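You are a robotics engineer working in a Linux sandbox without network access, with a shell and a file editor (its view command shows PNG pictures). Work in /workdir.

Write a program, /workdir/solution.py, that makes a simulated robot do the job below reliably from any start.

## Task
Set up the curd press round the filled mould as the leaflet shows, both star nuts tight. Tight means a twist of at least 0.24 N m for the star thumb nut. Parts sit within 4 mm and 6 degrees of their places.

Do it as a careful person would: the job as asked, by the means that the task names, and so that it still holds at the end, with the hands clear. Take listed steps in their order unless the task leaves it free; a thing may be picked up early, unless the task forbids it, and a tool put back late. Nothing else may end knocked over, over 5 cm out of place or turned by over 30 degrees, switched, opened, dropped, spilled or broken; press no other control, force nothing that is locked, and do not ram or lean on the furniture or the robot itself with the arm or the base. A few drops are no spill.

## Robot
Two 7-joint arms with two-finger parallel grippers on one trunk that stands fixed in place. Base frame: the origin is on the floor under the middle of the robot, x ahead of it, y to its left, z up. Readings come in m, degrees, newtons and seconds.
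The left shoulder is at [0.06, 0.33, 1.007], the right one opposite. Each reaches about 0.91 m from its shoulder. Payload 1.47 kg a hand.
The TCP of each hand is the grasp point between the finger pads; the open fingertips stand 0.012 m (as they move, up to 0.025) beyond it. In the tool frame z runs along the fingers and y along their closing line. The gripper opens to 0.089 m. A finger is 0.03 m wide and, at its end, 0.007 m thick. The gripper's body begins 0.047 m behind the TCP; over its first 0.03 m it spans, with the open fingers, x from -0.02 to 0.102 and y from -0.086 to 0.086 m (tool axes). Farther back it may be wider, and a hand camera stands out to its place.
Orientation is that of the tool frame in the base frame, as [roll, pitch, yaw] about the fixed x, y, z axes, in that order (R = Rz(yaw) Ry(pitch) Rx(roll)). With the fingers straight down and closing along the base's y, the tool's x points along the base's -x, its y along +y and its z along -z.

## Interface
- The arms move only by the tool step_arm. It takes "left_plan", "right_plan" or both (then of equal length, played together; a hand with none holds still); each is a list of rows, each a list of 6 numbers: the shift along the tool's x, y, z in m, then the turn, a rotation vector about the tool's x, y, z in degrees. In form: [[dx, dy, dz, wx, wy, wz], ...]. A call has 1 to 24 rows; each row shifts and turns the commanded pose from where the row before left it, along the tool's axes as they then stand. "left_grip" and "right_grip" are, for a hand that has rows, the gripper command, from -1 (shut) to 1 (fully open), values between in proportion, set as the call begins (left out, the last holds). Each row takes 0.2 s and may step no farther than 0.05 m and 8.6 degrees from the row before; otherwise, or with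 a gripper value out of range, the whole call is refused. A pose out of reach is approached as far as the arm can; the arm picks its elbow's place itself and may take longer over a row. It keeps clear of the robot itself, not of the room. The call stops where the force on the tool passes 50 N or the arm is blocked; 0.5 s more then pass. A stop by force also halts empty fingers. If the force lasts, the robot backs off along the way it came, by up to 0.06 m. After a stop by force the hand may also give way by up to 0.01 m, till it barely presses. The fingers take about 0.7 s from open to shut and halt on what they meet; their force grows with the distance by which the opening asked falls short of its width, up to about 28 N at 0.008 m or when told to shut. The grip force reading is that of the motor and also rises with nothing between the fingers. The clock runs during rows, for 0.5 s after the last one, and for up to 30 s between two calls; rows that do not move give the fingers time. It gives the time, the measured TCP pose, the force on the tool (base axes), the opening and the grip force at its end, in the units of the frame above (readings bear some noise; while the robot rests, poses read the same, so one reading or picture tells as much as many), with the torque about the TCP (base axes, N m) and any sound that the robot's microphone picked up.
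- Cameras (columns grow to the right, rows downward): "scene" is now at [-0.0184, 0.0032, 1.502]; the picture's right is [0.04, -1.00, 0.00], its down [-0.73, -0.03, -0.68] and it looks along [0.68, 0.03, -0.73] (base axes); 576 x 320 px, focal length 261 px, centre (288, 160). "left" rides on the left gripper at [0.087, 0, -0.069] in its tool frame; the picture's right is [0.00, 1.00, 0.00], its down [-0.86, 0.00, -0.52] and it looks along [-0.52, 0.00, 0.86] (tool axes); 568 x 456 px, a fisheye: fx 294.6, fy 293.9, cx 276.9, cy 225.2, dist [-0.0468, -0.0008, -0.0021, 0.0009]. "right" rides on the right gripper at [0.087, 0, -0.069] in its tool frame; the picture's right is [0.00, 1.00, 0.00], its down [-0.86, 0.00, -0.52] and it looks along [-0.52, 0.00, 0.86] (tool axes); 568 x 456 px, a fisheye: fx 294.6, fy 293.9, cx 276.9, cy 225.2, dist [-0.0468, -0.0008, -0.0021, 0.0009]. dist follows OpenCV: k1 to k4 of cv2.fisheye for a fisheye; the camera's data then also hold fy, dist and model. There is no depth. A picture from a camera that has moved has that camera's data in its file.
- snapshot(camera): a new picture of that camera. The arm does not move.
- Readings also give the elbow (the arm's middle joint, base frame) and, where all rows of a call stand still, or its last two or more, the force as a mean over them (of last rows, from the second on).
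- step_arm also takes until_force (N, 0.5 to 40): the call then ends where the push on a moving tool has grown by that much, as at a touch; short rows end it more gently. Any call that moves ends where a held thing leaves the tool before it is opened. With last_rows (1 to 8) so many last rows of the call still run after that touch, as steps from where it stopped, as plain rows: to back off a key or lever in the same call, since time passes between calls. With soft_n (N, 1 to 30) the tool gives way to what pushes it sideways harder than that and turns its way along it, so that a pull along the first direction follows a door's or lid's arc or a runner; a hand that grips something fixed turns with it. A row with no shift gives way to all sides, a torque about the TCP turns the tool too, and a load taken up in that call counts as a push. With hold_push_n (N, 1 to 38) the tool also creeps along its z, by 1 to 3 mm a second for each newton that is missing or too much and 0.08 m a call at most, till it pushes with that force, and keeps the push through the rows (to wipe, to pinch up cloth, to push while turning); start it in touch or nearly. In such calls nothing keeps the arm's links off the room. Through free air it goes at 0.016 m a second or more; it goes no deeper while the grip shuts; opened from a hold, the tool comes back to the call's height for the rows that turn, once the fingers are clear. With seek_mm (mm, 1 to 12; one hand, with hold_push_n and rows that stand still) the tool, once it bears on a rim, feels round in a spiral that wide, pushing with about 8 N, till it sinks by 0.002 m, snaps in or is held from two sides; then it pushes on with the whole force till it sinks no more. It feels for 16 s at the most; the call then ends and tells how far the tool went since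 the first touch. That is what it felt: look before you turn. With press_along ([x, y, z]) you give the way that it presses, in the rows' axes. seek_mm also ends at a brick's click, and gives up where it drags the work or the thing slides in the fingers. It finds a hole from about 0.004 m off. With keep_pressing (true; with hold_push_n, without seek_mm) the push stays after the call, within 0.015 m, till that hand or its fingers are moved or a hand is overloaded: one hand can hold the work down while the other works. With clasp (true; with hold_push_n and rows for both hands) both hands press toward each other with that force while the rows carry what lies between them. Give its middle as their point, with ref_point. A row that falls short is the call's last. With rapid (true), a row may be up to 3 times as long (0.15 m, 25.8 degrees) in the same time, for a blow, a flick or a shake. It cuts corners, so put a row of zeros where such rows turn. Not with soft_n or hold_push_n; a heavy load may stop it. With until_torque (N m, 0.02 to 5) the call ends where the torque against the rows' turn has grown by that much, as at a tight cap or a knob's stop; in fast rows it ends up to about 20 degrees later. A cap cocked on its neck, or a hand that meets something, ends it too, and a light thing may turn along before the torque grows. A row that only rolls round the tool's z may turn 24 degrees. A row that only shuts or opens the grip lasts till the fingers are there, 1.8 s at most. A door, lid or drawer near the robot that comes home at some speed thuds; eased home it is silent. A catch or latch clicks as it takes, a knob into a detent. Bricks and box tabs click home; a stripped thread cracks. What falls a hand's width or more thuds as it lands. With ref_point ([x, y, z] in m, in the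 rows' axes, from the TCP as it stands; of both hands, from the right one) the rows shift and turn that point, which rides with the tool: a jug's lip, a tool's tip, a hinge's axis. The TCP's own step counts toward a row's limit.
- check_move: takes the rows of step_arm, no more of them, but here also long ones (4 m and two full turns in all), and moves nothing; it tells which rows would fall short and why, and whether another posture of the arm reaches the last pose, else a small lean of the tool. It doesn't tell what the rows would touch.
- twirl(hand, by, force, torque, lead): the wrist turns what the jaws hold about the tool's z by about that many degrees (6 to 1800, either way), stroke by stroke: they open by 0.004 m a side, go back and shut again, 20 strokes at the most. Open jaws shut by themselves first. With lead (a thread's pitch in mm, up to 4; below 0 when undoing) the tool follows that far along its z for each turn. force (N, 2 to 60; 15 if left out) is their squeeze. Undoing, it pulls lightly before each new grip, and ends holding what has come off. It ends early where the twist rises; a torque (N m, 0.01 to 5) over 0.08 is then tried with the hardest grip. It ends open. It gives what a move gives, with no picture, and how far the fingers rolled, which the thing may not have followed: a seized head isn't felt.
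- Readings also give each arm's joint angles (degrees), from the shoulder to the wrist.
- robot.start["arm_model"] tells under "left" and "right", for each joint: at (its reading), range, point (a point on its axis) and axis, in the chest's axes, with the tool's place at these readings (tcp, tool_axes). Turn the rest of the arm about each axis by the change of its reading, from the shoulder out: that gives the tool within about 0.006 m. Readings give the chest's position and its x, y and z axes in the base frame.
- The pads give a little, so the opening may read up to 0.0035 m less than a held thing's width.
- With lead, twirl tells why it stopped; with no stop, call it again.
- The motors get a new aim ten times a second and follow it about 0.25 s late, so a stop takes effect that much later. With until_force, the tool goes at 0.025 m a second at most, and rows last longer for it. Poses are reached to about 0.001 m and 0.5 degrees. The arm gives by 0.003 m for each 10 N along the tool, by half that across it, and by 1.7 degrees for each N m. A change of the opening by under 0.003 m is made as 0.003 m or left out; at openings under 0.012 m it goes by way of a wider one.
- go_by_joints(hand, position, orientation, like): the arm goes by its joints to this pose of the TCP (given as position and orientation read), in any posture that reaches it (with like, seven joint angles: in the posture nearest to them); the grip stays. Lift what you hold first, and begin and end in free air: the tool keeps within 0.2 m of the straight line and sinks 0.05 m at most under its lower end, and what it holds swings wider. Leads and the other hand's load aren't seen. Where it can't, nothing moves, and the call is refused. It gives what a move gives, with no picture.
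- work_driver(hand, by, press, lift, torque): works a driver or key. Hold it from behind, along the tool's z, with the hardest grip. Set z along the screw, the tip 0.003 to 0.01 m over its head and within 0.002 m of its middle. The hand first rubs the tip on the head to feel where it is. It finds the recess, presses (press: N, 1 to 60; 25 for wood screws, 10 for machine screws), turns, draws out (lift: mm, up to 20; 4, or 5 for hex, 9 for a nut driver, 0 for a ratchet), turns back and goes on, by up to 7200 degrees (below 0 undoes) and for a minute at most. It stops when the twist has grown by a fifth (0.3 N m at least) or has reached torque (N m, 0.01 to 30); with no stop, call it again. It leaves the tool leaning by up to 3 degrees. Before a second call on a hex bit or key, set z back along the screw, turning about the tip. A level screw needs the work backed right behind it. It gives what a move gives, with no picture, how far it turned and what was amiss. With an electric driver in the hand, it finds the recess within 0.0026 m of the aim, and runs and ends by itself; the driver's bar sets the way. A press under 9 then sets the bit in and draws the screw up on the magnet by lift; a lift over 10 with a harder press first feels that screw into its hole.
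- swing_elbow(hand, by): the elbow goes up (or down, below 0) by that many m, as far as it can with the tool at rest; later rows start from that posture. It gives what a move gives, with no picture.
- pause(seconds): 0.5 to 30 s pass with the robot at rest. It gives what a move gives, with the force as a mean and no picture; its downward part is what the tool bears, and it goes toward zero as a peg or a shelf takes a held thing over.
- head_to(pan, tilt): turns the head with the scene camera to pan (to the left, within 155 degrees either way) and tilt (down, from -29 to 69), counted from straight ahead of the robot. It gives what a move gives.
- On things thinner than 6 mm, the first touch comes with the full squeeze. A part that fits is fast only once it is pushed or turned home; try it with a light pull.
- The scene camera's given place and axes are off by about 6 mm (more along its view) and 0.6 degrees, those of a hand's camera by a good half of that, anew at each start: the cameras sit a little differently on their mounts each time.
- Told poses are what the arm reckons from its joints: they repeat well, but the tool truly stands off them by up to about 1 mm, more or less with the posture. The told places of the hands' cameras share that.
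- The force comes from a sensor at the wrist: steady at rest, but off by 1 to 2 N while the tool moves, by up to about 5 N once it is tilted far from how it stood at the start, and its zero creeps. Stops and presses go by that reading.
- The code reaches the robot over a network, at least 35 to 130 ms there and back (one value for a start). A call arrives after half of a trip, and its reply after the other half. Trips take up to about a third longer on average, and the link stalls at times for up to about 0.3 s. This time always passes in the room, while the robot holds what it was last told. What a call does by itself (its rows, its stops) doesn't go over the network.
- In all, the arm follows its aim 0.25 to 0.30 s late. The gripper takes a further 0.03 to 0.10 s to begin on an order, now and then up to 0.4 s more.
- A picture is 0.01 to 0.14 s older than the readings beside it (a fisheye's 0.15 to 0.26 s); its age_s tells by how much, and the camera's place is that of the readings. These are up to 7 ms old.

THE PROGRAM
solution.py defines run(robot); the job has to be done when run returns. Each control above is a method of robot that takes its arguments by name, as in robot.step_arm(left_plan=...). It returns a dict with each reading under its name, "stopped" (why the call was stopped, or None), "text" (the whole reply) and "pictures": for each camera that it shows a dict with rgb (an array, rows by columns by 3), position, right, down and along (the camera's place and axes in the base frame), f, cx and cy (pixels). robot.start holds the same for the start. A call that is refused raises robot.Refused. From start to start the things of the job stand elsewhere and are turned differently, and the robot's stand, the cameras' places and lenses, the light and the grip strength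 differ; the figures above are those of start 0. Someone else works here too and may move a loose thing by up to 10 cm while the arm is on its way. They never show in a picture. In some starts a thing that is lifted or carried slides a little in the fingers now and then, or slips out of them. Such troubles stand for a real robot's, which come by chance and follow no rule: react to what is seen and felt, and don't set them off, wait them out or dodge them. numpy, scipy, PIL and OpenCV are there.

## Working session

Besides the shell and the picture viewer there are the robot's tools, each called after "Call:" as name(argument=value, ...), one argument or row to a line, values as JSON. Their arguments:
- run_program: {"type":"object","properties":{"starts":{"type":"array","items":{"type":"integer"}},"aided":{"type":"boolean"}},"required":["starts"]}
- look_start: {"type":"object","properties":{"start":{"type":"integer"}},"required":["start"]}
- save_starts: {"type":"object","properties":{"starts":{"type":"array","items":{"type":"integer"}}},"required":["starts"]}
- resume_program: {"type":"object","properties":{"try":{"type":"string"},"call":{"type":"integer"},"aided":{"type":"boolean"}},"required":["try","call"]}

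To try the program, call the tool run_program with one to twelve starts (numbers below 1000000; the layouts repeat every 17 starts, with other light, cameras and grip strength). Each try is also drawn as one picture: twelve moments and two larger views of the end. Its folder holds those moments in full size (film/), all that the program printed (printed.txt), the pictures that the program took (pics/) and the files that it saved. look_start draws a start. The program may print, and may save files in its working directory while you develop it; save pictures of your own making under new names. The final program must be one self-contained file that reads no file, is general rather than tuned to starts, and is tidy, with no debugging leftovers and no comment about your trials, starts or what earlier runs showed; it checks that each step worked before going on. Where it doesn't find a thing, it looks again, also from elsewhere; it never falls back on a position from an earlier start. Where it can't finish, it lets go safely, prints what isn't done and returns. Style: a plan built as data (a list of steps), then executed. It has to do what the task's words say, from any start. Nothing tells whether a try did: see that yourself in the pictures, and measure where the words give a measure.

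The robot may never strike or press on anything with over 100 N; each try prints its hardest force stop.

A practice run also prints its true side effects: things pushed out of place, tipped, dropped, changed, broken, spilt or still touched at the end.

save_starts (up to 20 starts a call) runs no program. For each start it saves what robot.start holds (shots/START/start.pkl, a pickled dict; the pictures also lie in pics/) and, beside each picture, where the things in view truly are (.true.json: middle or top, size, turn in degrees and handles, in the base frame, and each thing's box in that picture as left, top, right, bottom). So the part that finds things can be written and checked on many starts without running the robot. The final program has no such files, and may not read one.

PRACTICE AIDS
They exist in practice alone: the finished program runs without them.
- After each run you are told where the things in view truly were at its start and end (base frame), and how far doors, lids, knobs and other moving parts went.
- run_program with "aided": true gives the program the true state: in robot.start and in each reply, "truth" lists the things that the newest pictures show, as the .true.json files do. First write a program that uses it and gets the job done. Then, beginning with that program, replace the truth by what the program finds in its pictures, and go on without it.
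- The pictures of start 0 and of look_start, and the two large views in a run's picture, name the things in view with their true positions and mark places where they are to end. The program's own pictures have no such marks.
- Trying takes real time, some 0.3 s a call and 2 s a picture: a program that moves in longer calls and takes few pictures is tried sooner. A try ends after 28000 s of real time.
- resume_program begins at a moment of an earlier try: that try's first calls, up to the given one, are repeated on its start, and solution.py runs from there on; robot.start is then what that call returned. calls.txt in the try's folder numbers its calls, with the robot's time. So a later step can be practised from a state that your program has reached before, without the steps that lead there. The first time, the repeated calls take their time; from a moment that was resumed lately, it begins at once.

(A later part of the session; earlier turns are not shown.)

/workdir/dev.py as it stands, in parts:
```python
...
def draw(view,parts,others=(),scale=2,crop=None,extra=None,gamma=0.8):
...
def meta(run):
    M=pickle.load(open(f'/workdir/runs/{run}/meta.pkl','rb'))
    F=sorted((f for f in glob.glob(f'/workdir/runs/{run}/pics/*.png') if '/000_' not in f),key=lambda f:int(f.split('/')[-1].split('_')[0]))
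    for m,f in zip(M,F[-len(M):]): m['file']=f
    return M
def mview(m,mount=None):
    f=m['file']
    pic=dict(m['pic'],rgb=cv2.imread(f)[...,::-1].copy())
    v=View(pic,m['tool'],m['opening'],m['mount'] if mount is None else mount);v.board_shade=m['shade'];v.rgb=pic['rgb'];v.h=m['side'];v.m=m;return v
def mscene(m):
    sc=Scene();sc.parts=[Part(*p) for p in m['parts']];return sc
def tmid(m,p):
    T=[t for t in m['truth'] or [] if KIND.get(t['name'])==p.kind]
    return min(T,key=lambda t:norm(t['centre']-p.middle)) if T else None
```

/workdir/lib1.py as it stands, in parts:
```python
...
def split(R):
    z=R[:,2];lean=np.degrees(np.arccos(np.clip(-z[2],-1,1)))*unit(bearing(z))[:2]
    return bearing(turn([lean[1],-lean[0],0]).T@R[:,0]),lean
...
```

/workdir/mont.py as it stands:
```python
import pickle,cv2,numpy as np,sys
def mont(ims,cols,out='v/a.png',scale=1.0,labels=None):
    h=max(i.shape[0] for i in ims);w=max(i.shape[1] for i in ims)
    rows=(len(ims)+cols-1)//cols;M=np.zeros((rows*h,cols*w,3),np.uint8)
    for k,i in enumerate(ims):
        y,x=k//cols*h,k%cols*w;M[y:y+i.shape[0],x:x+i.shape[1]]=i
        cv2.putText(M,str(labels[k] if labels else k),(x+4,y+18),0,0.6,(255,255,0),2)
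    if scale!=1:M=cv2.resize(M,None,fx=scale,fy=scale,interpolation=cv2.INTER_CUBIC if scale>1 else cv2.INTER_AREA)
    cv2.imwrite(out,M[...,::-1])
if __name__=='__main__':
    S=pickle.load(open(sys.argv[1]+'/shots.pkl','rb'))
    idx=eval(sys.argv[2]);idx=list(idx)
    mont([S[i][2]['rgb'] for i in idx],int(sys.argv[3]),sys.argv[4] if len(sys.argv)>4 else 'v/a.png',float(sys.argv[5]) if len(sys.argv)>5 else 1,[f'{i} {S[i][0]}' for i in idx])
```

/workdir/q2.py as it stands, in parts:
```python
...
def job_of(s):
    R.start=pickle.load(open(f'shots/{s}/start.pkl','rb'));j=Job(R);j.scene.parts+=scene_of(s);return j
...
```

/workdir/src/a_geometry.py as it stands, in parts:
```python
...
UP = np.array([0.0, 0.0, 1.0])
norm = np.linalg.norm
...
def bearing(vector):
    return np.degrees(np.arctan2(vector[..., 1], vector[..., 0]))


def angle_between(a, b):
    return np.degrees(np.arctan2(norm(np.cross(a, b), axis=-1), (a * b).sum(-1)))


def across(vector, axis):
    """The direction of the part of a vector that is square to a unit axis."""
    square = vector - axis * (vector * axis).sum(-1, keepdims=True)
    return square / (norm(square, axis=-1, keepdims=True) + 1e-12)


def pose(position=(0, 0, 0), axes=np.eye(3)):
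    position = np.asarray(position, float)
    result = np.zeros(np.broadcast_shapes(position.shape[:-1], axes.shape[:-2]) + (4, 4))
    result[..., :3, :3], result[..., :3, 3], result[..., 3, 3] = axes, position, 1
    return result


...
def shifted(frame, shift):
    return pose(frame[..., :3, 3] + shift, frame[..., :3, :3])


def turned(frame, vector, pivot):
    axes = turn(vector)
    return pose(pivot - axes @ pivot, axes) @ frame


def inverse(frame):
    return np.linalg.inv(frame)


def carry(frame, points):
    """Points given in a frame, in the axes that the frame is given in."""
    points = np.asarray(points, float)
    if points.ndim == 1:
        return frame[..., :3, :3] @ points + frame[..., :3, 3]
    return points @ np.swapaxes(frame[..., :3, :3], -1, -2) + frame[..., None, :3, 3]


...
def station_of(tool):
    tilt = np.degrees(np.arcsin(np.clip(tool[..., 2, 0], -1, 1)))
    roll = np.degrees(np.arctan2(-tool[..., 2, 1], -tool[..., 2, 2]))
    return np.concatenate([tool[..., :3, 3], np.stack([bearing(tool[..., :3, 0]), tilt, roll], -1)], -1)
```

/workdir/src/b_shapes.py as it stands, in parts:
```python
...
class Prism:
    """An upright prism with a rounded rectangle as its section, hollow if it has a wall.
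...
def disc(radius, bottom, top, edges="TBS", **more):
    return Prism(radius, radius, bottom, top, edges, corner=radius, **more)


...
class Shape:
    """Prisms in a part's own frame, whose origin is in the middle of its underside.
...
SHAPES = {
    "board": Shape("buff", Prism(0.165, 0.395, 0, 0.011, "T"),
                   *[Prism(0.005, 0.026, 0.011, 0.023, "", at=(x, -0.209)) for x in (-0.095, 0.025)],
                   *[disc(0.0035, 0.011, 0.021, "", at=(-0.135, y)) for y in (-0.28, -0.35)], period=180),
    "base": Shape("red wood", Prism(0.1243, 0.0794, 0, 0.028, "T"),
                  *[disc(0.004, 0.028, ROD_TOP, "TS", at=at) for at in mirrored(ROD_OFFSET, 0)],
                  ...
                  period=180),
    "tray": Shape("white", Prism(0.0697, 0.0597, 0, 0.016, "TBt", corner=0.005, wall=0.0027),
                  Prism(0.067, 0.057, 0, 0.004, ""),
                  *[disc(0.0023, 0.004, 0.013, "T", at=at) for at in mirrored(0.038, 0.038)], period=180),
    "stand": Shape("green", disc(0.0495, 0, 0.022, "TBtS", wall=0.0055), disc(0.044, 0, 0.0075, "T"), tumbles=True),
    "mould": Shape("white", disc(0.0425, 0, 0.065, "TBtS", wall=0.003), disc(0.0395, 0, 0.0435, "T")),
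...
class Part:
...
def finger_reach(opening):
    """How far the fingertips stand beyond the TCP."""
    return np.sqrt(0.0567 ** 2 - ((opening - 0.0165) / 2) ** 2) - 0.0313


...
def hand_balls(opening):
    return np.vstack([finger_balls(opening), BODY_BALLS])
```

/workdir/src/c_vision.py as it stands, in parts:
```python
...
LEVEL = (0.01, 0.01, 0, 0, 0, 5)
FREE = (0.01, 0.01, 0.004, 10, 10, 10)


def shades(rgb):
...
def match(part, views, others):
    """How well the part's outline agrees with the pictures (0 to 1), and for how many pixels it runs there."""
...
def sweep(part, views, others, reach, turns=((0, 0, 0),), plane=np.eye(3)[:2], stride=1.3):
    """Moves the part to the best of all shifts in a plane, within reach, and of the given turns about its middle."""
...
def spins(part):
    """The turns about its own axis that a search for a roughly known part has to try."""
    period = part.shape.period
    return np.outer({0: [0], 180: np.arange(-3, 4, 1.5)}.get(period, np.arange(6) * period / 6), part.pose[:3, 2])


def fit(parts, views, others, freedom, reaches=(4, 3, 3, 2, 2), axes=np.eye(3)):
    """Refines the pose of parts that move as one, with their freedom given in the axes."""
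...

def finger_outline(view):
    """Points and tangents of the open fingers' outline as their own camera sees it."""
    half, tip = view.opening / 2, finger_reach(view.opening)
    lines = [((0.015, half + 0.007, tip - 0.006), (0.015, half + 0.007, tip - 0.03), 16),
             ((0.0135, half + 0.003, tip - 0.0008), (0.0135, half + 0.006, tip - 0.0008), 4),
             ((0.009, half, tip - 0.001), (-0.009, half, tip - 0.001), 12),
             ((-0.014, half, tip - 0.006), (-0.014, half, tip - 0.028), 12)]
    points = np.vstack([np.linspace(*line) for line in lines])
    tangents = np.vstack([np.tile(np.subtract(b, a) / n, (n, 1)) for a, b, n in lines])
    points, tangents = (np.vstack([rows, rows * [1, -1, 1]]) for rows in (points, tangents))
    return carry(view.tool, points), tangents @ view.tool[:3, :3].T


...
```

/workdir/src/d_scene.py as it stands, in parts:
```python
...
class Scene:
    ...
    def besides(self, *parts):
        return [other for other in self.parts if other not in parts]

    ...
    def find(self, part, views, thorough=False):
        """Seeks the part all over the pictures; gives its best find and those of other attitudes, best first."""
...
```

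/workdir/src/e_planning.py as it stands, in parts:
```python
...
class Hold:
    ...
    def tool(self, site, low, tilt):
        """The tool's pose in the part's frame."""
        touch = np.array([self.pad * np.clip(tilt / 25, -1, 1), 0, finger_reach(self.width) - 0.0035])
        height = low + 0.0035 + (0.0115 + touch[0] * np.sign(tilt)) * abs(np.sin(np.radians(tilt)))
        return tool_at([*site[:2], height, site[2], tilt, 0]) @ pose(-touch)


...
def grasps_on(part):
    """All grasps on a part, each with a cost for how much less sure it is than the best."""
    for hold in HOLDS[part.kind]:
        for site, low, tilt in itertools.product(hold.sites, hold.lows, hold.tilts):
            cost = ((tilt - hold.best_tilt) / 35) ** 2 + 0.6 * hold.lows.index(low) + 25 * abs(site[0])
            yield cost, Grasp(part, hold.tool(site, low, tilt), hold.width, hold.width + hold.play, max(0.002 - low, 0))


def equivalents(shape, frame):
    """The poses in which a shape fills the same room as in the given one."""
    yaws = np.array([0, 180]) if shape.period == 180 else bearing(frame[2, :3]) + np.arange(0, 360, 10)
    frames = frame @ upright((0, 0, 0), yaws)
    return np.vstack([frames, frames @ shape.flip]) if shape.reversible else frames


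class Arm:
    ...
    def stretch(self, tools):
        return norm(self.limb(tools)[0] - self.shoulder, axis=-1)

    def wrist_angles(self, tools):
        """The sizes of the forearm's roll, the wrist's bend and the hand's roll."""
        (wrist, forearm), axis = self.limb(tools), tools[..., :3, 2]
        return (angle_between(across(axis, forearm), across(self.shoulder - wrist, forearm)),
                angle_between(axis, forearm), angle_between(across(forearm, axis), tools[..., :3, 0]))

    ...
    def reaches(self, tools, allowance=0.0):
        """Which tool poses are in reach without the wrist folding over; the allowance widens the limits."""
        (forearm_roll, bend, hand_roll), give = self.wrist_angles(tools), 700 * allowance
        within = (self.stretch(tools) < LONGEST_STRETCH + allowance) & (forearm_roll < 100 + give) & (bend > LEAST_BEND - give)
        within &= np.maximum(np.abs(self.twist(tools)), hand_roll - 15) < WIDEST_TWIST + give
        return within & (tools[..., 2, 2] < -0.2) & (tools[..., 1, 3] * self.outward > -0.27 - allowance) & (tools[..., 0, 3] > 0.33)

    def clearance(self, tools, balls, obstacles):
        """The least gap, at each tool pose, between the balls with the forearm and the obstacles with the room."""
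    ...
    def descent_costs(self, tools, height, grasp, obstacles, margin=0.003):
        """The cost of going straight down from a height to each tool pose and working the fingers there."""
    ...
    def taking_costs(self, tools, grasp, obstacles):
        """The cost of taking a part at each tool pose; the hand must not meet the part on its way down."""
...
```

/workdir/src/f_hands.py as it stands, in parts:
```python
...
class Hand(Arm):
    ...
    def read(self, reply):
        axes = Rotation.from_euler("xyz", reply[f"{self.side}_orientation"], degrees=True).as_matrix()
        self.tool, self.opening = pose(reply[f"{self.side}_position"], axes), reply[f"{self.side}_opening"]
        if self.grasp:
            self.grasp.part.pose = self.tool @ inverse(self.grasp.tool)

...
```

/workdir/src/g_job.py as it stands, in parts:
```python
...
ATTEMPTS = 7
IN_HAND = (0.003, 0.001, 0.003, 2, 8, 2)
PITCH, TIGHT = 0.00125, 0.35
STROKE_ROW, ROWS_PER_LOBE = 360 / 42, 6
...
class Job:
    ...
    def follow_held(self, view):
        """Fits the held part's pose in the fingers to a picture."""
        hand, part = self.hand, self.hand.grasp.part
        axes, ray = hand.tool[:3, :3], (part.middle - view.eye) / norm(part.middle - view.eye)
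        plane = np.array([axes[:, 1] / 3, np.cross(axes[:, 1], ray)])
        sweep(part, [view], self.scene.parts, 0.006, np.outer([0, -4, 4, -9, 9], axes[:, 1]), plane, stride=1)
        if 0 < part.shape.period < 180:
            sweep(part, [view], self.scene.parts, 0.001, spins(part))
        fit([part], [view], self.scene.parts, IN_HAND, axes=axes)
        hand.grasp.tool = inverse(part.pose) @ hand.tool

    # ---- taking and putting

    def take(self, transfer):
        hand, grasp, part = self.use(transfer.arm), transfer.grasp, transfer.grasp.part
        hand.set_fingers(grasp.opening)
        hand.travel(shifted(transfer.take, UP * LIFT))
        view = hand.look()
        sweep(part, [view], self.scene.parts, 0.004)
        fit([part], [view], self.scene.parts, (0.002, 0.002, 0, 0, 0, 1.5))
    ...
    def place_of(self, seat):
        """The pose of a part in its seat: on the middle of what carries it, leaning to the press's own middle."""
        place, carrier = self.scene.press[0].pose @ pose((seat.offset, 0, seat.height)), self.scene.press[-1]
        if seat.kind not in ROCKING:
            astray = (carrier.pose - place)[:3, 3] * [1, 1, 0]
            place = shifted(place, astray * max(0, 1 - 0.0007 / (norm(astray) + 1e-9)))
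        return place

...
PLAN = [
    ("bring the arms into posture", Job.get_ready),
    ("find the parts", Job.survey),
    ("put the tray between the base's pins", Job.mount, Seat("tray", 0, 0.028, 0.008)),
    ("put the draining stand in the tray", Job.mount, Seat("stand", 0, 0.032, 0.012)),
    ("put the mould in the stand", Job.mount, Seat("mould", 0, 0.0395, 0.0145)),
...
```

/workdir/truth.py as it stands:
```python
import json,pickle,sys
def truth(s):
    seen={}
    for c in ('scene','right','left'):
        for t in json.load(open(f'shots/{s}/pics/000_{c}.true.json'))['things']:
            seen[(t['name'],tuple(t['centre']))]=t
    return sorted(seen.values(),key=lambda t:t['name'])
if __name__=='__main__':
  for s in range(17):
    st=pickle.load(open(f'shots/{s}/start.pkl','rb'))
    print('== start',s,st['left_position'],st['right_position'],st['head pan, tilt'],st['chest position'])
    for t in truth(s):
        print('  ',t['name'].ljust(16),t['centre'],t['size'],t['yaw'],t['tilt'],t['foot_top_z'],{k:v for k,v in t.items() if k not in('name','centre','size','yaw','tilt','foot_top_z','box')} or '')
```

```bash
cd /workdir && cat > q.py <<'E'
from q2 import *
def upto(s,kind,nth=0):
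    j=job_of(s);sc=j.scene
    for _,f,*a in PLAN:
        if not a: continue
        seat=a[0];k=seat.kind;goal=j.place_of(seat);p=min((p for p in sc.loose if p.kind==k),key=lambda p:p.tilt)
        if k==kind:
            if nth==0: return j,p,seat,goal
            nth-=1
        p.pose=goal;p.seated=True;sc.parts.remove(p);sc.parts.append(p)
if __name__=='__main__':
  for s,k,n in((0,'mould',0),(16,'bar',0),(2,'collar',1)):
    j,p,seat,goal=upto(s,k,n);print(s,descr if 0 else '',p.kind,p.middle,p.tilt,goal[:3,3],bearing(goal[:3,0]))
    obs=j.scene.besides(p)
    for arm in j.hands:
      for c,g in grasps_on(p):
        takes,leaves=equivalents(p.shape,p.pose)@g.tool,shifted(equivalents(p.shape,goal)@g.tool,UP*g.fall)
        a=arm.taking_costs(takes,g,obs);b=arm.descent_costs(leaves,seat.hover-g.fall,g,obs)
        top=shifted(leaves,UP*seat.hover);r=arm.reaches(top,-0.003)
        if np.isfinite(a).any() and (r.any() or arm.stretch(top).min()<0.645) and c<2.5 and abs(g.tool[0,3])<0.015:
            i=arm.stretch(top).argmin()
            print(' ',arm.side,station_of(g.tool).round(3)[2:5],np.isfinite(a).sum(),np.isfinite(b).sum(),r.sum(),arm.stretch(top)[i].round(3),np.round([x[i] for x in arm.wrist_angles(top)]),arm.clearance(leaves[r],hand_balls(g.opening),obs).max(initial=-1).round(4))
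E
OMP_NUM_THREADS=1 python3 q.py
```

```text
0  mould [0.7508 0.1964 0.7935] 0.0 [ 0.733  -0.002   0.8005] 89.8903038149046
  left [  0.058   0.    -30.   ] 6 3 4 0.566 [  4.  27. 173.] 0.0059
  left [  0.057   0.    -20.   ] 7 2 2 0.604 [  2.  46. 175.] 0.0126
  left [  0.056   0.    -10.   ] 7 0 0 0.643 [  1.  70. 176.] -1.0
  left [ 0.056  0.    10.   ] 17 0 0 0.643 [ 1. 70.  4.] -1.0
  left [ 0.057  0.    20.   ] 17 10 10 0.604 [ 2. 46.  5.] 0.027
  left [ 0.058  0.    30.   ] 12 11 12 0.566 [ 4. 27.  7.] 0.0269
  left [ 0.059 -0.    40.   ] 8 4 9 0.537 [ 9.  9. 11.] 0.0267
  left [ 0.059  0.    50.   ] 7 4 10 0.569 [63. 23. 80.] 0.0265
  left [ 0.059  0.    60.   ] 5 4 10 0.564 [ 91.  26. 107.] 0.0263
16  bar [ 0.665  -0.3268  0.782 ] 0.0 [ 0.7327 -0.0992  0.896 ] 90.01414048698722
2  collar [ 0.548  -0.0447  0.768 ] 0.0 [ 0.5843 -0.0241  0.914 ] 1.3328162422148595
```

```bash
cd /workdir && grep -n -B8 -A6 "slipped" runs/018_start0/log.txt | cut -c1-170 | grep -v "press True"; grep -c . runs/018_start*/log.txt; grep -h "held" runs/018_start{7,9,12}/log.txt | cut -c14-150 | head -70
```

```text
23- 126  203.7    stop l [ 0.7053 -0.0399  0.8317] F [0.4, -0.6, 0.8] T [0.03, 0.02, 0.02] w 0.0077 stopped in row 14 (left hand): the force on the tool changed by as muc
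24- 126  203.7   release stand [ 0.7319 -0.0023  0.8025] t0@-174 [true-est [ 1.1  1.3 32.5] t1] rel [ 0.  -0.5 32. ]
26- 136  214.3  review stand [ 0.7323 -0.0027  0.8025] t0@0 [true-est [0.7 0.7 1.5] t0] rel [-0.8 -1.1 32. ]
27- 136  214.3 == 4 put the mould in the stand
28- 162  240.9  examined 3 mould [0.8096 0.2506 0.7935] t0@0 [true-est [ 0.4  0.4 -0.5] t0] like 0.75
29- 162  240.9  take left [  0.811   0.25    0.819 -19.995  30.     -0.   ] -> [  0.733  -0.003   0.857 -39.893  30.     -0.   ] fall 0
30- 173  257.6    stop l [0.8103 0.2511 0.8642] F [-0.2, -0.7, 0.2] T [0.11, -0.02, 0.04] w 0.0454 stopped in row 8 (left hand): the held thing left the tool; the command
31: 174  259.2 TROUBLE the mould slipped out of the fingers
32- 186  273.4  examined 3 mould [0.8096 0.2499 0.7935] t0@0 [true-est [ 0.4  1.1 -0.5] t0] like 0.75
33- 186  273.4  take left [  0.811   0.249   0.819 -20.193  30.     -0.   ] -> [  0.733  -0.003   0.857 -39.893  30.     -0.   ] fall 0
34- 195  288.8   held mould [0.8099 0.2502 0.8375] t0@91 [true-est [ 0.1 -0.2  0.5] t0] w 0.0848 d [ 0.4 -0.1 -0.7] [-0.4  0.2 -0.2] m 0.86
35- 201  298.2   held mould [ 0.7342 -0.0025  0.8598] t1@-175 [true-est [-1.2 -0.5 -3.8] t2] w 0.0832 d [ 1.9 -1.7  1.6] [0.7 0.8 0.4] m 0.75
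37- 203  302.4    stop l [ 0.7312 -0.004   0.8638] F [0.2, -0.3, -2.0] T [0.06, -0.03, 0.02] w 0.0832 stopped in row 13 (left hand): the force on the tool changed by as m
runs/018_start0/log.txt:93
runs/018_start12/log.txt:76
runs/018_start7/log.txt:149
runs/018_start9/log.txt:74
 held tray [0.6013 0.2268 0.8137] t10@99 y90.1 [true-est [ 1.7 -0.8 -1.7] t1 y-90.0] w 0.0033 d [-1.6 -1.3 -0.4] [-1.5 -9.7 -0.7] m 0.66
 held tray [ 0.6931 -0.0372  0.8246] t1@114 y58.2 [true-est [ 0.9 -0.8 -1.6] t10 y-121.0] w 0.0033 d [-0.4  0.4  0.8] [-1.  -0.4 -0.3] m 
  stop r [ 0.6424 -0.0116  0.8248] F [0.0, 1.6, 1.0] T [-0.21, -0.08, -0.03] w 0.0033 stopped in row 3 (right hand): it sank and bears ag
 held stand [0.8007 0.3855 0.8123] t12@81 [true-est [ 0.3  0.5 -0.3] t11] w 0.007 d [ 2.4 -1.5  4.6] [2.  2.2 0.7] m 0.75
 held stand [ 0.6922 -0.0363  0.8322] t8@-174 [true-est [-0.2 -0.7 -1.2] t2] w 0.0067 d [ 1.9 -0.9  0.6] [1.5 8.2 0.4] m 0.59
 held stand [ 0.6953 -0.0415  0.8331] t4@177 [true-est [-2.3 -0.5 -4.1] t12] w 0.0052 d [-1.1  0.5 -2.2] [-0.   3.9 -0. ] m 0.50
 held stand [ 0.6931 -0.0377  0.8324] t4@4 [true-est [-2.1 -0.3 -4.4] t15] w 0.0052 d [-1.3  0.2 -0. ] [-0.5 -4.3 -0.1] m 0.49
 held stand [ 0.6951 -0.0419  0.8326] t2@11 [true-est [-2.1 -1.1 -5.6] t11] w 0.0048 d [-0.6  0.4 -2.6] [-0.4 -2.6 -0.1] m 0.51
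 held stand [ 0.6931 -0.0362  0.8319] t5@167 [true-est [-1.1 -1.8 -5.9] t8] w 0.0048 d [ 0.8 -1.  -0.1] [-0.5  4.7 -0.1] m 0.55
 held stand [0.5988 0.1333 0.8148] t1@67 [true-est [1.2 0.7 2.2] t0] w 0.0078 d [ 1.4 -1.   2.7] [-0.9 -0.4 -0.2] m 0.74
 held stand [ 0.6938 -0.0367  0.832 ] t0@-152 [true-est [ 0.2 -0.3  3. ] t0] w 0.0078 d [ 0.  -0.4  0.6] [0.1 0.2 0. ] m 0.76
 held mould [0.7496 0.1989 0.8381] t0@112 [true-est [ 0.4 -0.9 -0.1] t0] w 0.0847 d [-0.3  0.2  1. ] [-0.2  0.1 -0.1] m 0.86
 held mould [ 0.6951 -0.0374  0.8619] t0@57 [true-est [-0.1 -0.6  0.1] t0] w 0.0847 d [-0.2 -0.3  0.3] [0.1 0.2 0. ] m 0.86
 held follower [ 0.7511 -0.3117  0.8207] t2@-11 [true-est [ 0.9 -0.3  2.3] t0] w 0.0211 d [-1.7 -0.4  2.3] [ 0.2 -1.8  0. ] m 0.79
 held follower [ 0.6957 -0.0373  0.8924] t0@-178 [true-est [ 1.3 -0.7  1.6] t2] w 0.0211 d [-0.3 -0.7  0.3] [0.  0.4 0. ] m 0.72
 held follower [ 0.6938 -0.0358  0.8921] t0@155 [true-est [ 1.2 -1.2  1.9] t1] w 0.0211 d [ 0.2 -0.2  0.2] [-0.2  0.1 -0. ] m 0.71
 held block [ 0.7399 -0.4068  0.8243] t1@-13 [true-est [ 1.1 -0.2  1.7] t0] w 0.0414 d [-2.4 -0.5  2.8] [ 0.2 -0.5  0. ] m 0.65
 held block [ 0.6939 -0.0361  0.9098] t1@-140 [true-est [ 1.1 -0.9  1.2] t1] w 0.0414 d [ 0.3 -0.6 -0.4] [-0.1  0.2 -0. ] m 0.81
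 held bar [ 0.6645 -0.2275  0.8258] t0@34 y-0.4 [true-est [ 0.5 -0.5  1.2] t0 y0.0] w 0.0318 d [-0.1 -0.3 -0.2] [-0.2 -0.2 -0. ] m 0.95
 held bar [ 0.692  -0.0349  0.9667] t0@72 y58.2 [true-est [ 2.  -1.1  0.3] t0 y58.0] w 0.0318 d [ 0.6 -1.6  0.1] [-0.1 -0.1 -0. ] m 0.89
  stop r [ 0.6923 -0.0382  0.9249] F [-0.8, -0.3, -0.3] T [0.03, -0.11, -0.03] w 0.0318 stopped in row 3 (right hand): it sank and bears 
 held collar [ 0.5517 -0.3156  0.8183] t2@-148 [true-est [-0.7 -1.4 -5.3] t0] w 0.0196 d [ 4.5 -1.3 -2.8] [-0.   2.3  0. ] m 0.62
ROUBLE the collar can't be put in its place as it is held
 held collar [ 0.5517 -0.3153  0.8179] t3@-146 [true-est [-0.7 -1.7 -4.9] t0] w 0.0196 d [ 4.7 -1.4 -4.3] [ 0.   2.6 -0. ] m 0.59
ROUBLE the collar can't be put in its place as it is held
 held collar [ 0.5505 -0.3144  0.8179] t2@-127 [true-est [-0.5 -1.6 -4.9] t2] w 0.0185 d [ 2.8 -1.2 -2.9] [0.6 1.8 0.3] m 0.52
ROUBLE the collar can't be put in its place as it is held
 held collar [ 0.5504 -0.3135  0.8152] t3@-169 [true-est [-0.4 -0.5 -3.2] t0] w 0.0192 d [ 2.8 -0.6 -2.2] [-0.2  3.4 -0.1] m 0.58
ROUBLE the collar can't be put in its place as it is held
 held collar [ 0.5502 -0.3133  0.8144] t3@-164 [true-est [-0.2 -0.7 -1.4] t0] w 0.0185 d [ 1.3 -0.5 -1.7] [-0.4  3.1 -0.2] m 0.55
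 held collar [0.7455 0.0523 0.9681] t2@29 [true-est [-1.5 -2.3 -6.1] t3] w 0.0185 d [ 3.3 -0.8 -3.2] [-0.1 -1.9 -0.1] m 0.63
ROUBLE the collar can't be put in its place as it is held
 held collar [ 0.5728 -0.433   0.8092] t38@-91 [true-est [ 1.2  7.  -3.2] t37] w 0.0196 d [ 3.8  1.2 -2.4] [-0.  -0.9 -0. ] m 0.74
ROUBLE the collar can't be put in its place as it is held
ROUBLE the collar can't be put in its place as it is held
 held tray [0.5751 0.1825 0.8124] t0@15 y-1.6 [true-est [-0.1 -0.5 -0.4] t2 y-1.0] w 0.0032 d [0.3 0.3 2. ] [-0.2 -0.6 -0.2] m 0.75
 held stand [0.7285 0.2128 0.814 ] t2@111 [true-est [-0.5 -1.8  3. ] t1] w 0.0072 d [-1.1 -0.9  1.6] [-0.9  1.2 -0.5] m 0.76
 held stand [ 0.6673 -0.0801  0.8324] t0@-149 [true-est [-0.3 -0.9  2.6] t2] w 0.0072 d [0.1 0.  0.3] [0.1 0.  0. ] m 0.73
 held mould [0.7499 0.0991 0.837 ] t1@-112 [true-est [ 0.1 -1.1  0. ] t1] w 0.084 d [-0.8 -0.9  1.5] [0.5 0.  0.2] m 0.82
 held mould [ 0.6679 -0.0808  0.8609] t1@-172 [true-est [ 0.1 -1.2 -0.9] t1] w 0.0832 d [-0.5 -0.2  0.6] [0.1 0.6 0. ] m 0.80
 held mould [ 0.6692 -0.0886  0.8581] t1@-75 [true-est [-1.2 -1.4 -0.1] t3] w 0.0832 d [-0.6 -0.8  1.1] [ 0.9 -0.8  0.3] m 0.76
 held mould [ 0.668  -0.081   0.8604] t1@18 [true-est [-1.  -1.   0.6] t3] w 0.0832 d [-0.4  0.6  0.4] [-0.5 -0.4 -0.2] m 0.77
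 held mould [ 0.674  -0.0849  0.8785] t0@-122 [true-est [ 0.  -0.1 -0.5] t0] w 0.0848 d [ 1.4 -0.1 -2. ] [0.2 0.4 0. ] m 0.79
 held mould [ 0.6709 -0.0797  0.8635] t0@174 [true-est [ 0.1  0.7 -0.5] t0] w 0.0848 d [-0.1  0.1 -0.3] [-0.1 -0.1 -0. ] m 0.78
 held tray [0.6045 0.2291 0.8149] t10@-90 y89.6 [true-est [-0.5 -5.1 -2.9] t1 y-90.0] w 0.0028 d [-3.6  0.2 -2.1] [ 0.1 -9.7  0.2] m 0.76
 held tray [0.6251 0.2548 0.8128] t0@92 y-0.6 [true-est [ 0.9 -0.8 -0.8] t1 y0.0] w 0.0028 d [0.5 0.1 0. ] [-0.3  0.2  0.2] m 0.80
 held tray [ 0.6192 -0.0578  0.8234] t1@156 y-95.6 [true-est [-0.2 -3.2  1.6] t0 y-95.0] w 0.0028 d [-0.8  0.3  2.2] [ 1.   0.4 -0.1] m 0
 held tray [ 0.6182 -0.0593  0.8253] t0@10 y-96.2 [true-est [-0.2 -3.7  2.7] t2 y-96.0] w 0.0028 d [-0.6  0.1  0.5] [-0.3 -0.2 -0. ] m 0.
 held stand [0.7299 0.3849 0.8127] t10@93 [true-est [1.1 0.1 2.3] t10] w 0.0081 d [2.  1.1 1.4] [0.5 2.2 0.1] m 0.76
 held stand [0.6036 0.2244 0.8168] t1@60 [true-est [ 1.4 -0.4  0.2] t0] w 0.0081 d [0.3 1.9 0.7] [-0.5 -0.2 -0.1] m 0.74
 held stand [ 0.6182 -0.0608  0.8313] t0@94 [true-est [ 0.8 -1.2 -0.3] t1] w 0.0081 d [ 0.3 -0.3  0.5] [-0.5  0.1 -0.1] m 0.73
 held mould [0.7168 0.1445 0.8364] t0@155 [true-est [ 1.2 -0.5  0.6] t0] w 0.0837 d [0.6 0.4 1.8] [-0.2  0.6 -0. ] m 0.85
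 held mould [ 0.617  -0.0597  0.8611] t0@-179 [true-est [-0.  -1.3  0.9] t0] w 0.0837 d [-0.1 -0.1  0.1] [-0.   0.1 -0. ] m 0.86
 held follower [ 0.7198 -0.3019  0.8219] t2@-17 [true-est [ 0.2 -2.1  1.1] t0] w 0.022 d [-1.2  0.1  1.4] [ 0.2 -1.9  0. ] m 0.78
 held follower [ 0.6187 -0.0616  0.8937] t1@-153 [true-est [ 1.3 -1.4  1.3] t2] w 0.022 d [-0.4  0.7  0.2] [0.2 0.8 0. ] m 0.69
 held follower [ 0.6164 -0.0598  0.8922] t0@166 [true-est [ 0.6 -1.2  1.8] t1] w 0.022 d [ 0.1 -0.1  0.3] [0.1 0.  0. ] m 0.73
```

```bash
cd /workdir && python3 - <<'E'
import re
p='src/b_shapes.py';s=open(p).read()
s=s.replace('''Prism(0.0697, 0.0597, 0, 0.016, "TBt", corner=0.005, wall=0.0027)''','''Prism(0.0695, 0.0595, 0, 0.016, "Tt", corner=0.005, wall=0.0025)''')
s=s.replace('''    "stand": Shape("green", disc(0.0495, 0, 0.022, "TBtS", wall=0.0055), disc(0.044, 0, 0.0075, "T"), tumbles=True),''','''    "stand": Shape("green", disc(0.0493, 0, 0.022, "TBtS", wall=0.0053), disc(0.044, 0, 0.0075, ""),
                   *[disc(radius, 0, 0.0075, "Tt", wall=0.0026, solid=False) for radius in (0.019, 0.029, 0.039)], tumbles=True),''')
open(p,'w').write(s)
E
cat > q.py <<'E'
from dev import *
ims=[]
for run in('018_start7','018_start9','018_start0'):
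    for m in meta(run):
        if m['held'] is not None:
            sc=mscene(m);p=sc.parts[m['held']]
            if p.kind=='stand' and len(ims)<30:
                v=mview(m);fit([p],[v],sc.parts,(0.003,0.003,0.003,5,5,5));ims.append(draw(v,[p],sc.parts,2,(None,140)))
print(len(ims))
cv2.imwrite('v/a.png',np.vstack([np.hstack([ims[i] for i in r]) for r in((0,1,6),(7,8,10))])[...,::-1])
E
OMP_NUM_THREADS=1 python3 q.py
```

```text
12
```

View /workdir/v/a.png

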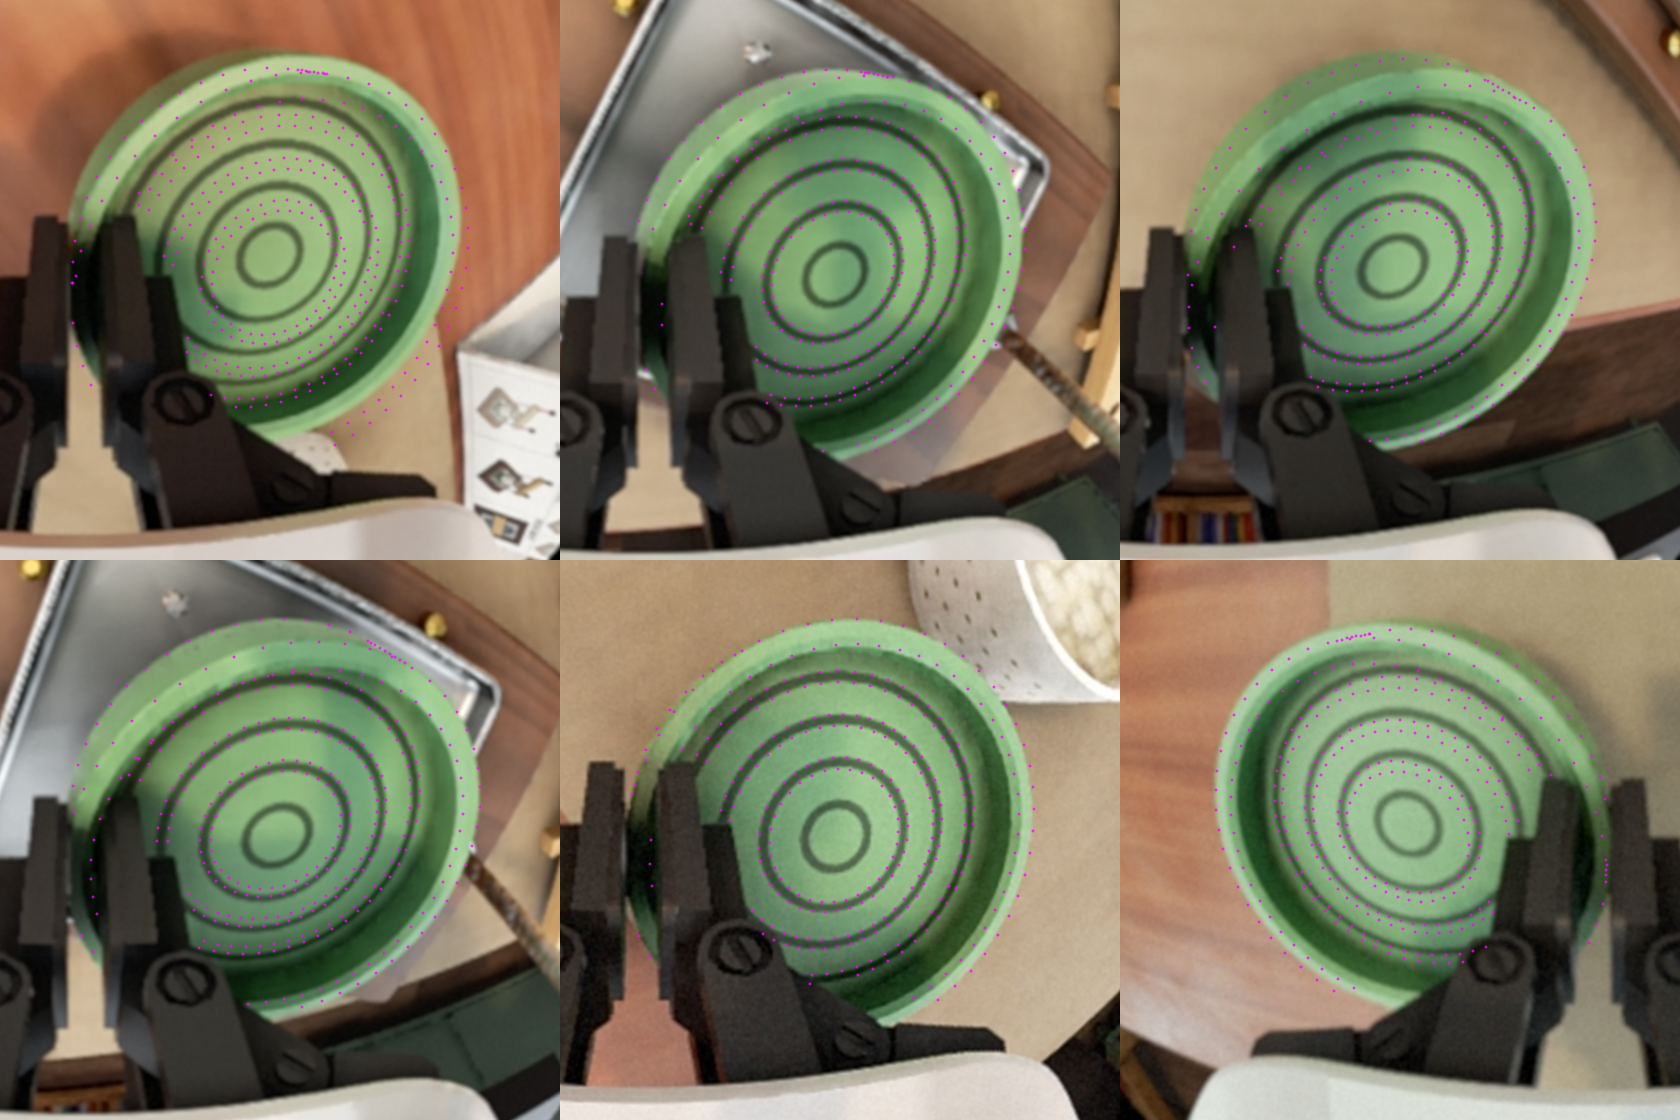

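```bash
cd /workdir && python3 - <<'E'
p='src/c_vision.py';s=open(p).read()
s=s.replace('''def finger_outline(view):''','''def fit_held(part, view, others):
    """Fits the pose of a part that may have slid or swung in the fingers; of like fits the nearest one wins."""
    closing, fits = view.tool[:3, 1], []
    ray = across(part.middle - view.eye, closing)
    axes, pads = np.c_[np.cross(closing, ray), closing, ray], carry(view.tool, (0, 0, finger_reach(view.opening) - 0.006))
    for swing in (0, -5, 5, -11, 11):
        trial = Part(part.kind, turned(part.pose, swing * closing, pads))
        sweep(trial, [view], others, 0.009, spins(trial) if part.kind == "nut" else [0 * UP], axes.T[:2] * [[1], [0.4]], stride=1)
        fit([trial], [view], others, IN_HAND, axes=axes)
        change = norm(trial.middle - part.middle) / 0.001 + angle_between(trial.pose[:3, 2], part.pose[:3, 2])
        fits.append((match(trial, [view], others)[0] - 0.006 * change, trial.pose))
    part.pose = max(fits, key=lambda find: find[0])[1]


def finger_outline(view):''')
s=s.replace('''FREE = (0.01, 0.01, 0.004, 10, 10, 10)
''','''FREE = (0.01, 0.01, 0.004, 10, 10, 10)
IN_HAND = (0.002, 0.001, 0.0003, 0.7, 1, 0.7)
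''')
open(p,'w').write(s)
p='src/g_job.py';s=open(p).read()
a=s.index("        hand, part = self.hand, self.hand.grasp.part\n        axes, ray");b=s.index("    # ---- taking and putting")
s=s[:a]+'''        grasp = self.hand.grasp
        fit_held(grasp.part, view, self.hand.obstacles)
        grasp.tool = inverse(grasp.part.pose) @ view.tool

'''+s[b:]
s=s.replace("IN_HAND = (0.003, 0.001, 0.003, 2, 8, 2)\n","")
open(p,'w').write(s)
E
cat > h.py <<'E'
from dev import *
# chained in-hand evaluation
import collections
S=collections.defaultdict(list);verbose='-v' in sys.argv;only=[a for a in sys.argv[1:] if a in SHAPES]
for run in [r.split('/')[-1] for a in sys.argv[1:] if a[0]=='0' for r in sorted(glob.glob(f'runs/{a}*'))]:
    g=None
    for m in meta(run):
        if m['held'] is None: g=None;continue
        sc=mscene(m);p=sc.parts[m['held']];v=mview(m)
        if only and p.kind not in only: continue
        if g is not None and m['caller']!='take': p.pose=v.tool@g
        p0=Part(p.kind,p.pose);t0=time.time();fit_held(p,v,sc.besides(p));g=inverse(v.tool)@p.pose;t=tmid(m,p)
        if not t: continue
        e=(t['centre']-p.middle)*1e3;S[p.kind].append(np.r_[e,t['tilt']-p.tilt])
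        if verbose: print(run,m['n'],m['caller'][:4],p.kind,'prior',((t['centre']-p0.middle)*1e3).round(1),f't{p0.tilt:.0f}','fit',e.round(1),f"t{p.tilt:.0f}/{t['tilt']} m{match(p,[v],sc.parts)[0]:.2f}")
for k,v in S.items(): print(k,len(v),'mean',np.mean(v,0).round(1),'sd',np.std(v,0).round(1),'max',np.abs(v).max(0).round(1))
E
OMP_NUM_THREADS=1 python3 h.py 018 -v | cut -c5-
```

```text
start0 62 take tray prior [-0.   3.2 -3.4] t0 fit [ 1.8  2.5 -3.2] t7/2 m0.66
start0 67 line tray prior [ 2.3  2.9 -3. ] t3 fit [ 2.4  2.4 -2.7] t3/10 m0.83
start0 72 line tray prior [ 2.2  2.4 -2.3] t2 fit [ 2.4  2.5 -2.2] t2/9 m0.81
start0 118 take stand prior [ 3.2 -0.4  0.2] t0 fit [0.2 0.4 0.8] t2/1 m0.86
start0 124 line stand prior [0.3 0.5 0.2] t1 fit [ 0.3  0.7 -0.2] t1/1 m0.84
start0 195 take mould prior [0.1 0.2 1.2] t0 fit [ 0.2 -0.2  0.8] t0/0 m0.85
start0 201 line mould prior [ 1.2 -0.9 -4. ] t0 fit [-0.1 -0.9 -3.5] t1/2 m0.75
start0 208 line mould prior [ 0.8 -1.3 -3.3] t2 fit [ 1.  -1.3 -3. ] t2/0 m0.72
start0 214 line mould prior [ 0.4 -0.9 -2.7] t2 fit [ 0.5 -0.7 -2.3] t2/0 m0.77
start0 254 take mould prior [ 1.4 -0.   1.5] t0 fit [ 1.  -0.1  0.8] t0/0 m0.83
start0 257 line mould prior [1.1 0.1 1.1] t0 fit [0.8 0.1 0.6] t0/0 m0.86
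start0 298 take follower prior [-0.2  0.6 -0.4] t0 fit [-0.3  0.5  0.3] t1/0 m0.80
start0 303 line follower prior [-0.   0.8  0. ] t1 fit [0.2 0.9 0.2] t1/1 m0.76
start12 59 take tray prior [-0.8 -2.9 -0.9] t0 fit [-0.  -3.3 -0.9] t1/1 m0.85
start12 96 take tray prior [ 1.4 -0.9 -0.8] t0 fit [ 0.8 -0.8 -0.6] t0/1 m0.84
start12 102 line tray prior [-0.5 -2.2 -0.4] t1 fit [ 0.6 -0.7  1.2] t0/0 m0.81
start12 106 line tray prior [ 0.6 -0.7  1.8] t1 fit [ 0.6 -1.   1.6] t1/2 m0.81
start12 201 take stand prior [ 3.2 -0.   1.2] t12 fit [1.6 0.3 1.6] t12/10 m0.75
start12 233 take stand prior [ 1.5 -2.3 -0.4] t0 fit [ 0.8 -1.   0.1] t0/0 m0.88
start12 238 line stand prior [ 0.6 -1.4 -0.8] t1 fit [ 0.5 -1.1 -0.8] t1/1 m0.85
start12 278 take mould prior [ 1.6 -1.  -1.1] t0 fit [ 1.1 -0.4  0.1] t0/0 m0.84
start12 283 line mould prior [-0.1 -1.1  0.3] t0 fit [-0.1 -1.2  0.7] t0/0 m0.85
start12 327 take follower prior [-0.2 -2.3 -0.5] t0 fit [-0.3 -2.   0.3] t1/0 m0.75
start12 332 line follower prior [ 0.6 -2.5  0.2] t1 fit [ 0.8 -1.5  0.4] t1/2 m0.66
start12 338 line follower prior [ 0.2 -1.1  0.6] t0 fit [ 0.3 -1.3  1. ] t0/1 m0.74
start7 59 take tray prior [ 0.2 -1.1 -2. ] t0 fit [ 3.6 -0.9 -1.7] t1/1 m0.70
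start7 64 line tray prior [ 2.7 -1.9 -2.6] t9 fit [ 4.  -1.8 -2.7] t9/10 m0.70
start7 110 take stand prior [ 1.2  3.  -4.6] t15 fit [ 0.2 -0.3 -1.3] t11/11 m0.85
start7 116 line stand prior [-0.2 -0.3 -2.5] t1 fit [-0.5 -1.1 -1.5] t1/2 m0.78
start7 124 line stand prior [-4.9 -1.1 -2.3] t8 fit [-1.8 -1.5 -3.2] t10/12 m0.76
start7 129 line stand prior [-2.  -1.4 -3.7] t13 fit [-1.7 -1.1 -3. ] t14/15 m0.80
start7 139 line stand prior [-2.4 -2.1 -1.6] t10 fit [-1.2 -1.5 -1.9] t10/11 m0.80
start7 144 line stand prior [-0.5 -1.  -2. ] t8 fit [-0.1 -1.3 -1.7] t8/8 m0.82
start7 180 take stand prior [ 3.1  1.9 -0.2] t0 fit [0.9 0.6 0.2] t2/0 m0.84
start7 185 line stand prior [0.1 0.  0.4] t1 fit [-0.4 -0.5 -0.1] t1/0 m0.84
start7 219 take mould prior [ 0.3 -1.  -1.1] t0 fit [ 0.3 -0.9 -0.5] t0/0 m0.86
start7 224 line mould prior [-0.2 -0.2 -0.6] t0 fit [-0.1 -0.4 -0.3] t0/0 m0.85
start7 335 take follower prior [ 0.2  0.1 -0.3] t0 fit [ 0.3 -0.3  0.3] t0/0 m0.69
start7 340 line follower prior [ 0.1 -0.6 -0.7] t1 fit [-0.4 -2.5 -0. ] t1/2 m0.65
start7 344 line follower prior [-0.4 -2.6  0.2] t1 fit [-0.3 -2.6  0.1] t1/1 m0.55
start7 384 take block prior [-0.6  0.2 -1.5] t0 fit [-0.3 -0.4 -1.6] t2/0 m0.45
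start7 389 line block prior [-0.  -1.1 -1.6] t0 fit [ 0.3 -1.6 -1.6] t0/1 m0.64
start7 428 take bar prior [ 0.4 -0.1  1.3] t0 fit [ 0.5 -0.5  1.2] t0/0 m0.95
start7 433 line bar prior [1.  0.3 0.4] t0 fit [ 2.  -1.   0.7] t0/0 m0.89
start7 472 take collar prior [ 0.6  0.8 -0.6] t0 fit [ 0.4 -0.6 -0.4] t0/0 m0.55
start7 500 take collar prior [-0.   0.2  1.2] t0 fit [ 0.6 -0.6  1.1] t0/0 m0.53
start7 526 take collar prior [-0.4 -0.3 -1. ] t0 fit [ 0. -1. -1.] t1/2 m0.50
start7 553 take collar prior [0.3 0.4 0.1] t0 fit [ 0.2 -0.1  0.2] t1/0 m0.57
start7 577 take collar prior [-0.5 -0.2  0.7] t0 fit [ 0.3 -0.4  0.5] t1/0 m0.51
start7 582 line collar prior [ 0.2 -0.5  0.2] t2 fit [ 0.3 -0.7  0.1] t2/3 m0.55
start7 621 take collar prior [ 0.3  2.7 -1.4] t37 fit [ 1.4  3.6 -0.8] t41/37 m0.73
start9 58 take tray prior [ 0.6 -0.7 -2.2] t0 fit [-0.2 -3.8 -1.7] t1/2 m0.74
start9 110 take stand prior [-0.2 -0.7  1.1] t0 fit [-0.6 -1.7  0.5] t1/1 m0.85
start9 115 line stand prior [-0.3 -0.9 -0.1] t1 fit [-0.6 -0.7 -0.3] t2/2 m0.82
start9 157 take mould prior [ 0.1 -0.4 -1.7] t0 fit [-0.  -1.  -0.8] t1/1 m0.83
start9 161 line mould prior [-0.4 -0.7 -2.5] t0 fit [ 0.2 -0.8 -2.9] t1/1 m0.72
start9 169 line mould prior [-1.  -1.  -3.3] t1 fit [-1.6 -1.4 -3.1] t1/3 m0.75
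start9 175 line mould prior [-1.5 -1.4 -2.9] t1 fit [-1.5 -1.3 -2.6] t1/3 m0.72
start9 217 take mould prior [0.8 0.3 1.7] t0 fit [0.4 0.  0.7] t0/0 m0.72
start9 220 line mould prior [0.4 0.7 1. ] t0 fit [0.4 0.6 0.2] t0/0 m0.75
 10 mean [ 1.6 -0.5 -1.3  1.3] sd [1.4 2.2 1.5 3.3] max [4.  3.8 3.2 6.9]
d 15 mean [-0.2 -0.7 -0.7 -0.1] sd [0.9 0.8 1.3 1.1] max [1.8 1.7 3.2 2.4]
d 16 mean [ 0.1 -0.6 -0.9 -0.1] sd [0.7 0.6 1.6 1.1] max [1.6 1.4 3.5 2.2]
ower 8 mean [ 0.  -1.1  0.3  0. ] sd [0.4 1.2 0.3 0.9] max [0.8 2.6 1.  1.4]
k 2 mean [-0.  -1.  -1.6 -0.4] sd [0.3 0.6 0.  1.1] max [0.3 1.6 1.6 1.5]
2 mean [ 1.3 -0.8  1.  -0.2] sd [0.7 0.3 0.3 0. ] max [2.  1.  1.2 0.2]
ar 7 mean [ 0.5  0.  -0.1 -0.6] sd [0.4 1.5 0.7 1.6] max [1.4 3.6 1.1 4. ]
```

```bash
cd /workdir && cat > q.py <<'E'
from dev import *
ims=[]
for run,n in(('018_start0',62),('018_start7',59),('018_start9',58),('018_start0',201),('018_start9',161),('018_start7',340)):
    for m in meta(run):
        if m['n']==n:
            sc=mscene(m);p=sc.parts[m['held']]
            v=mview(m);fit_held(p,v,sc.besides(p));ims.append(draw(v,[p],sc.parts,2,(None,150),gamma=1))
cv2.imwrite('v/a.png',np.vstack([np.hstack(ims[:3]),np.hstack(ims[3:])])[...,::-1])
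E
OMP_NUM_THREADS=1 python3 q.py
```

```text
(no output)
```

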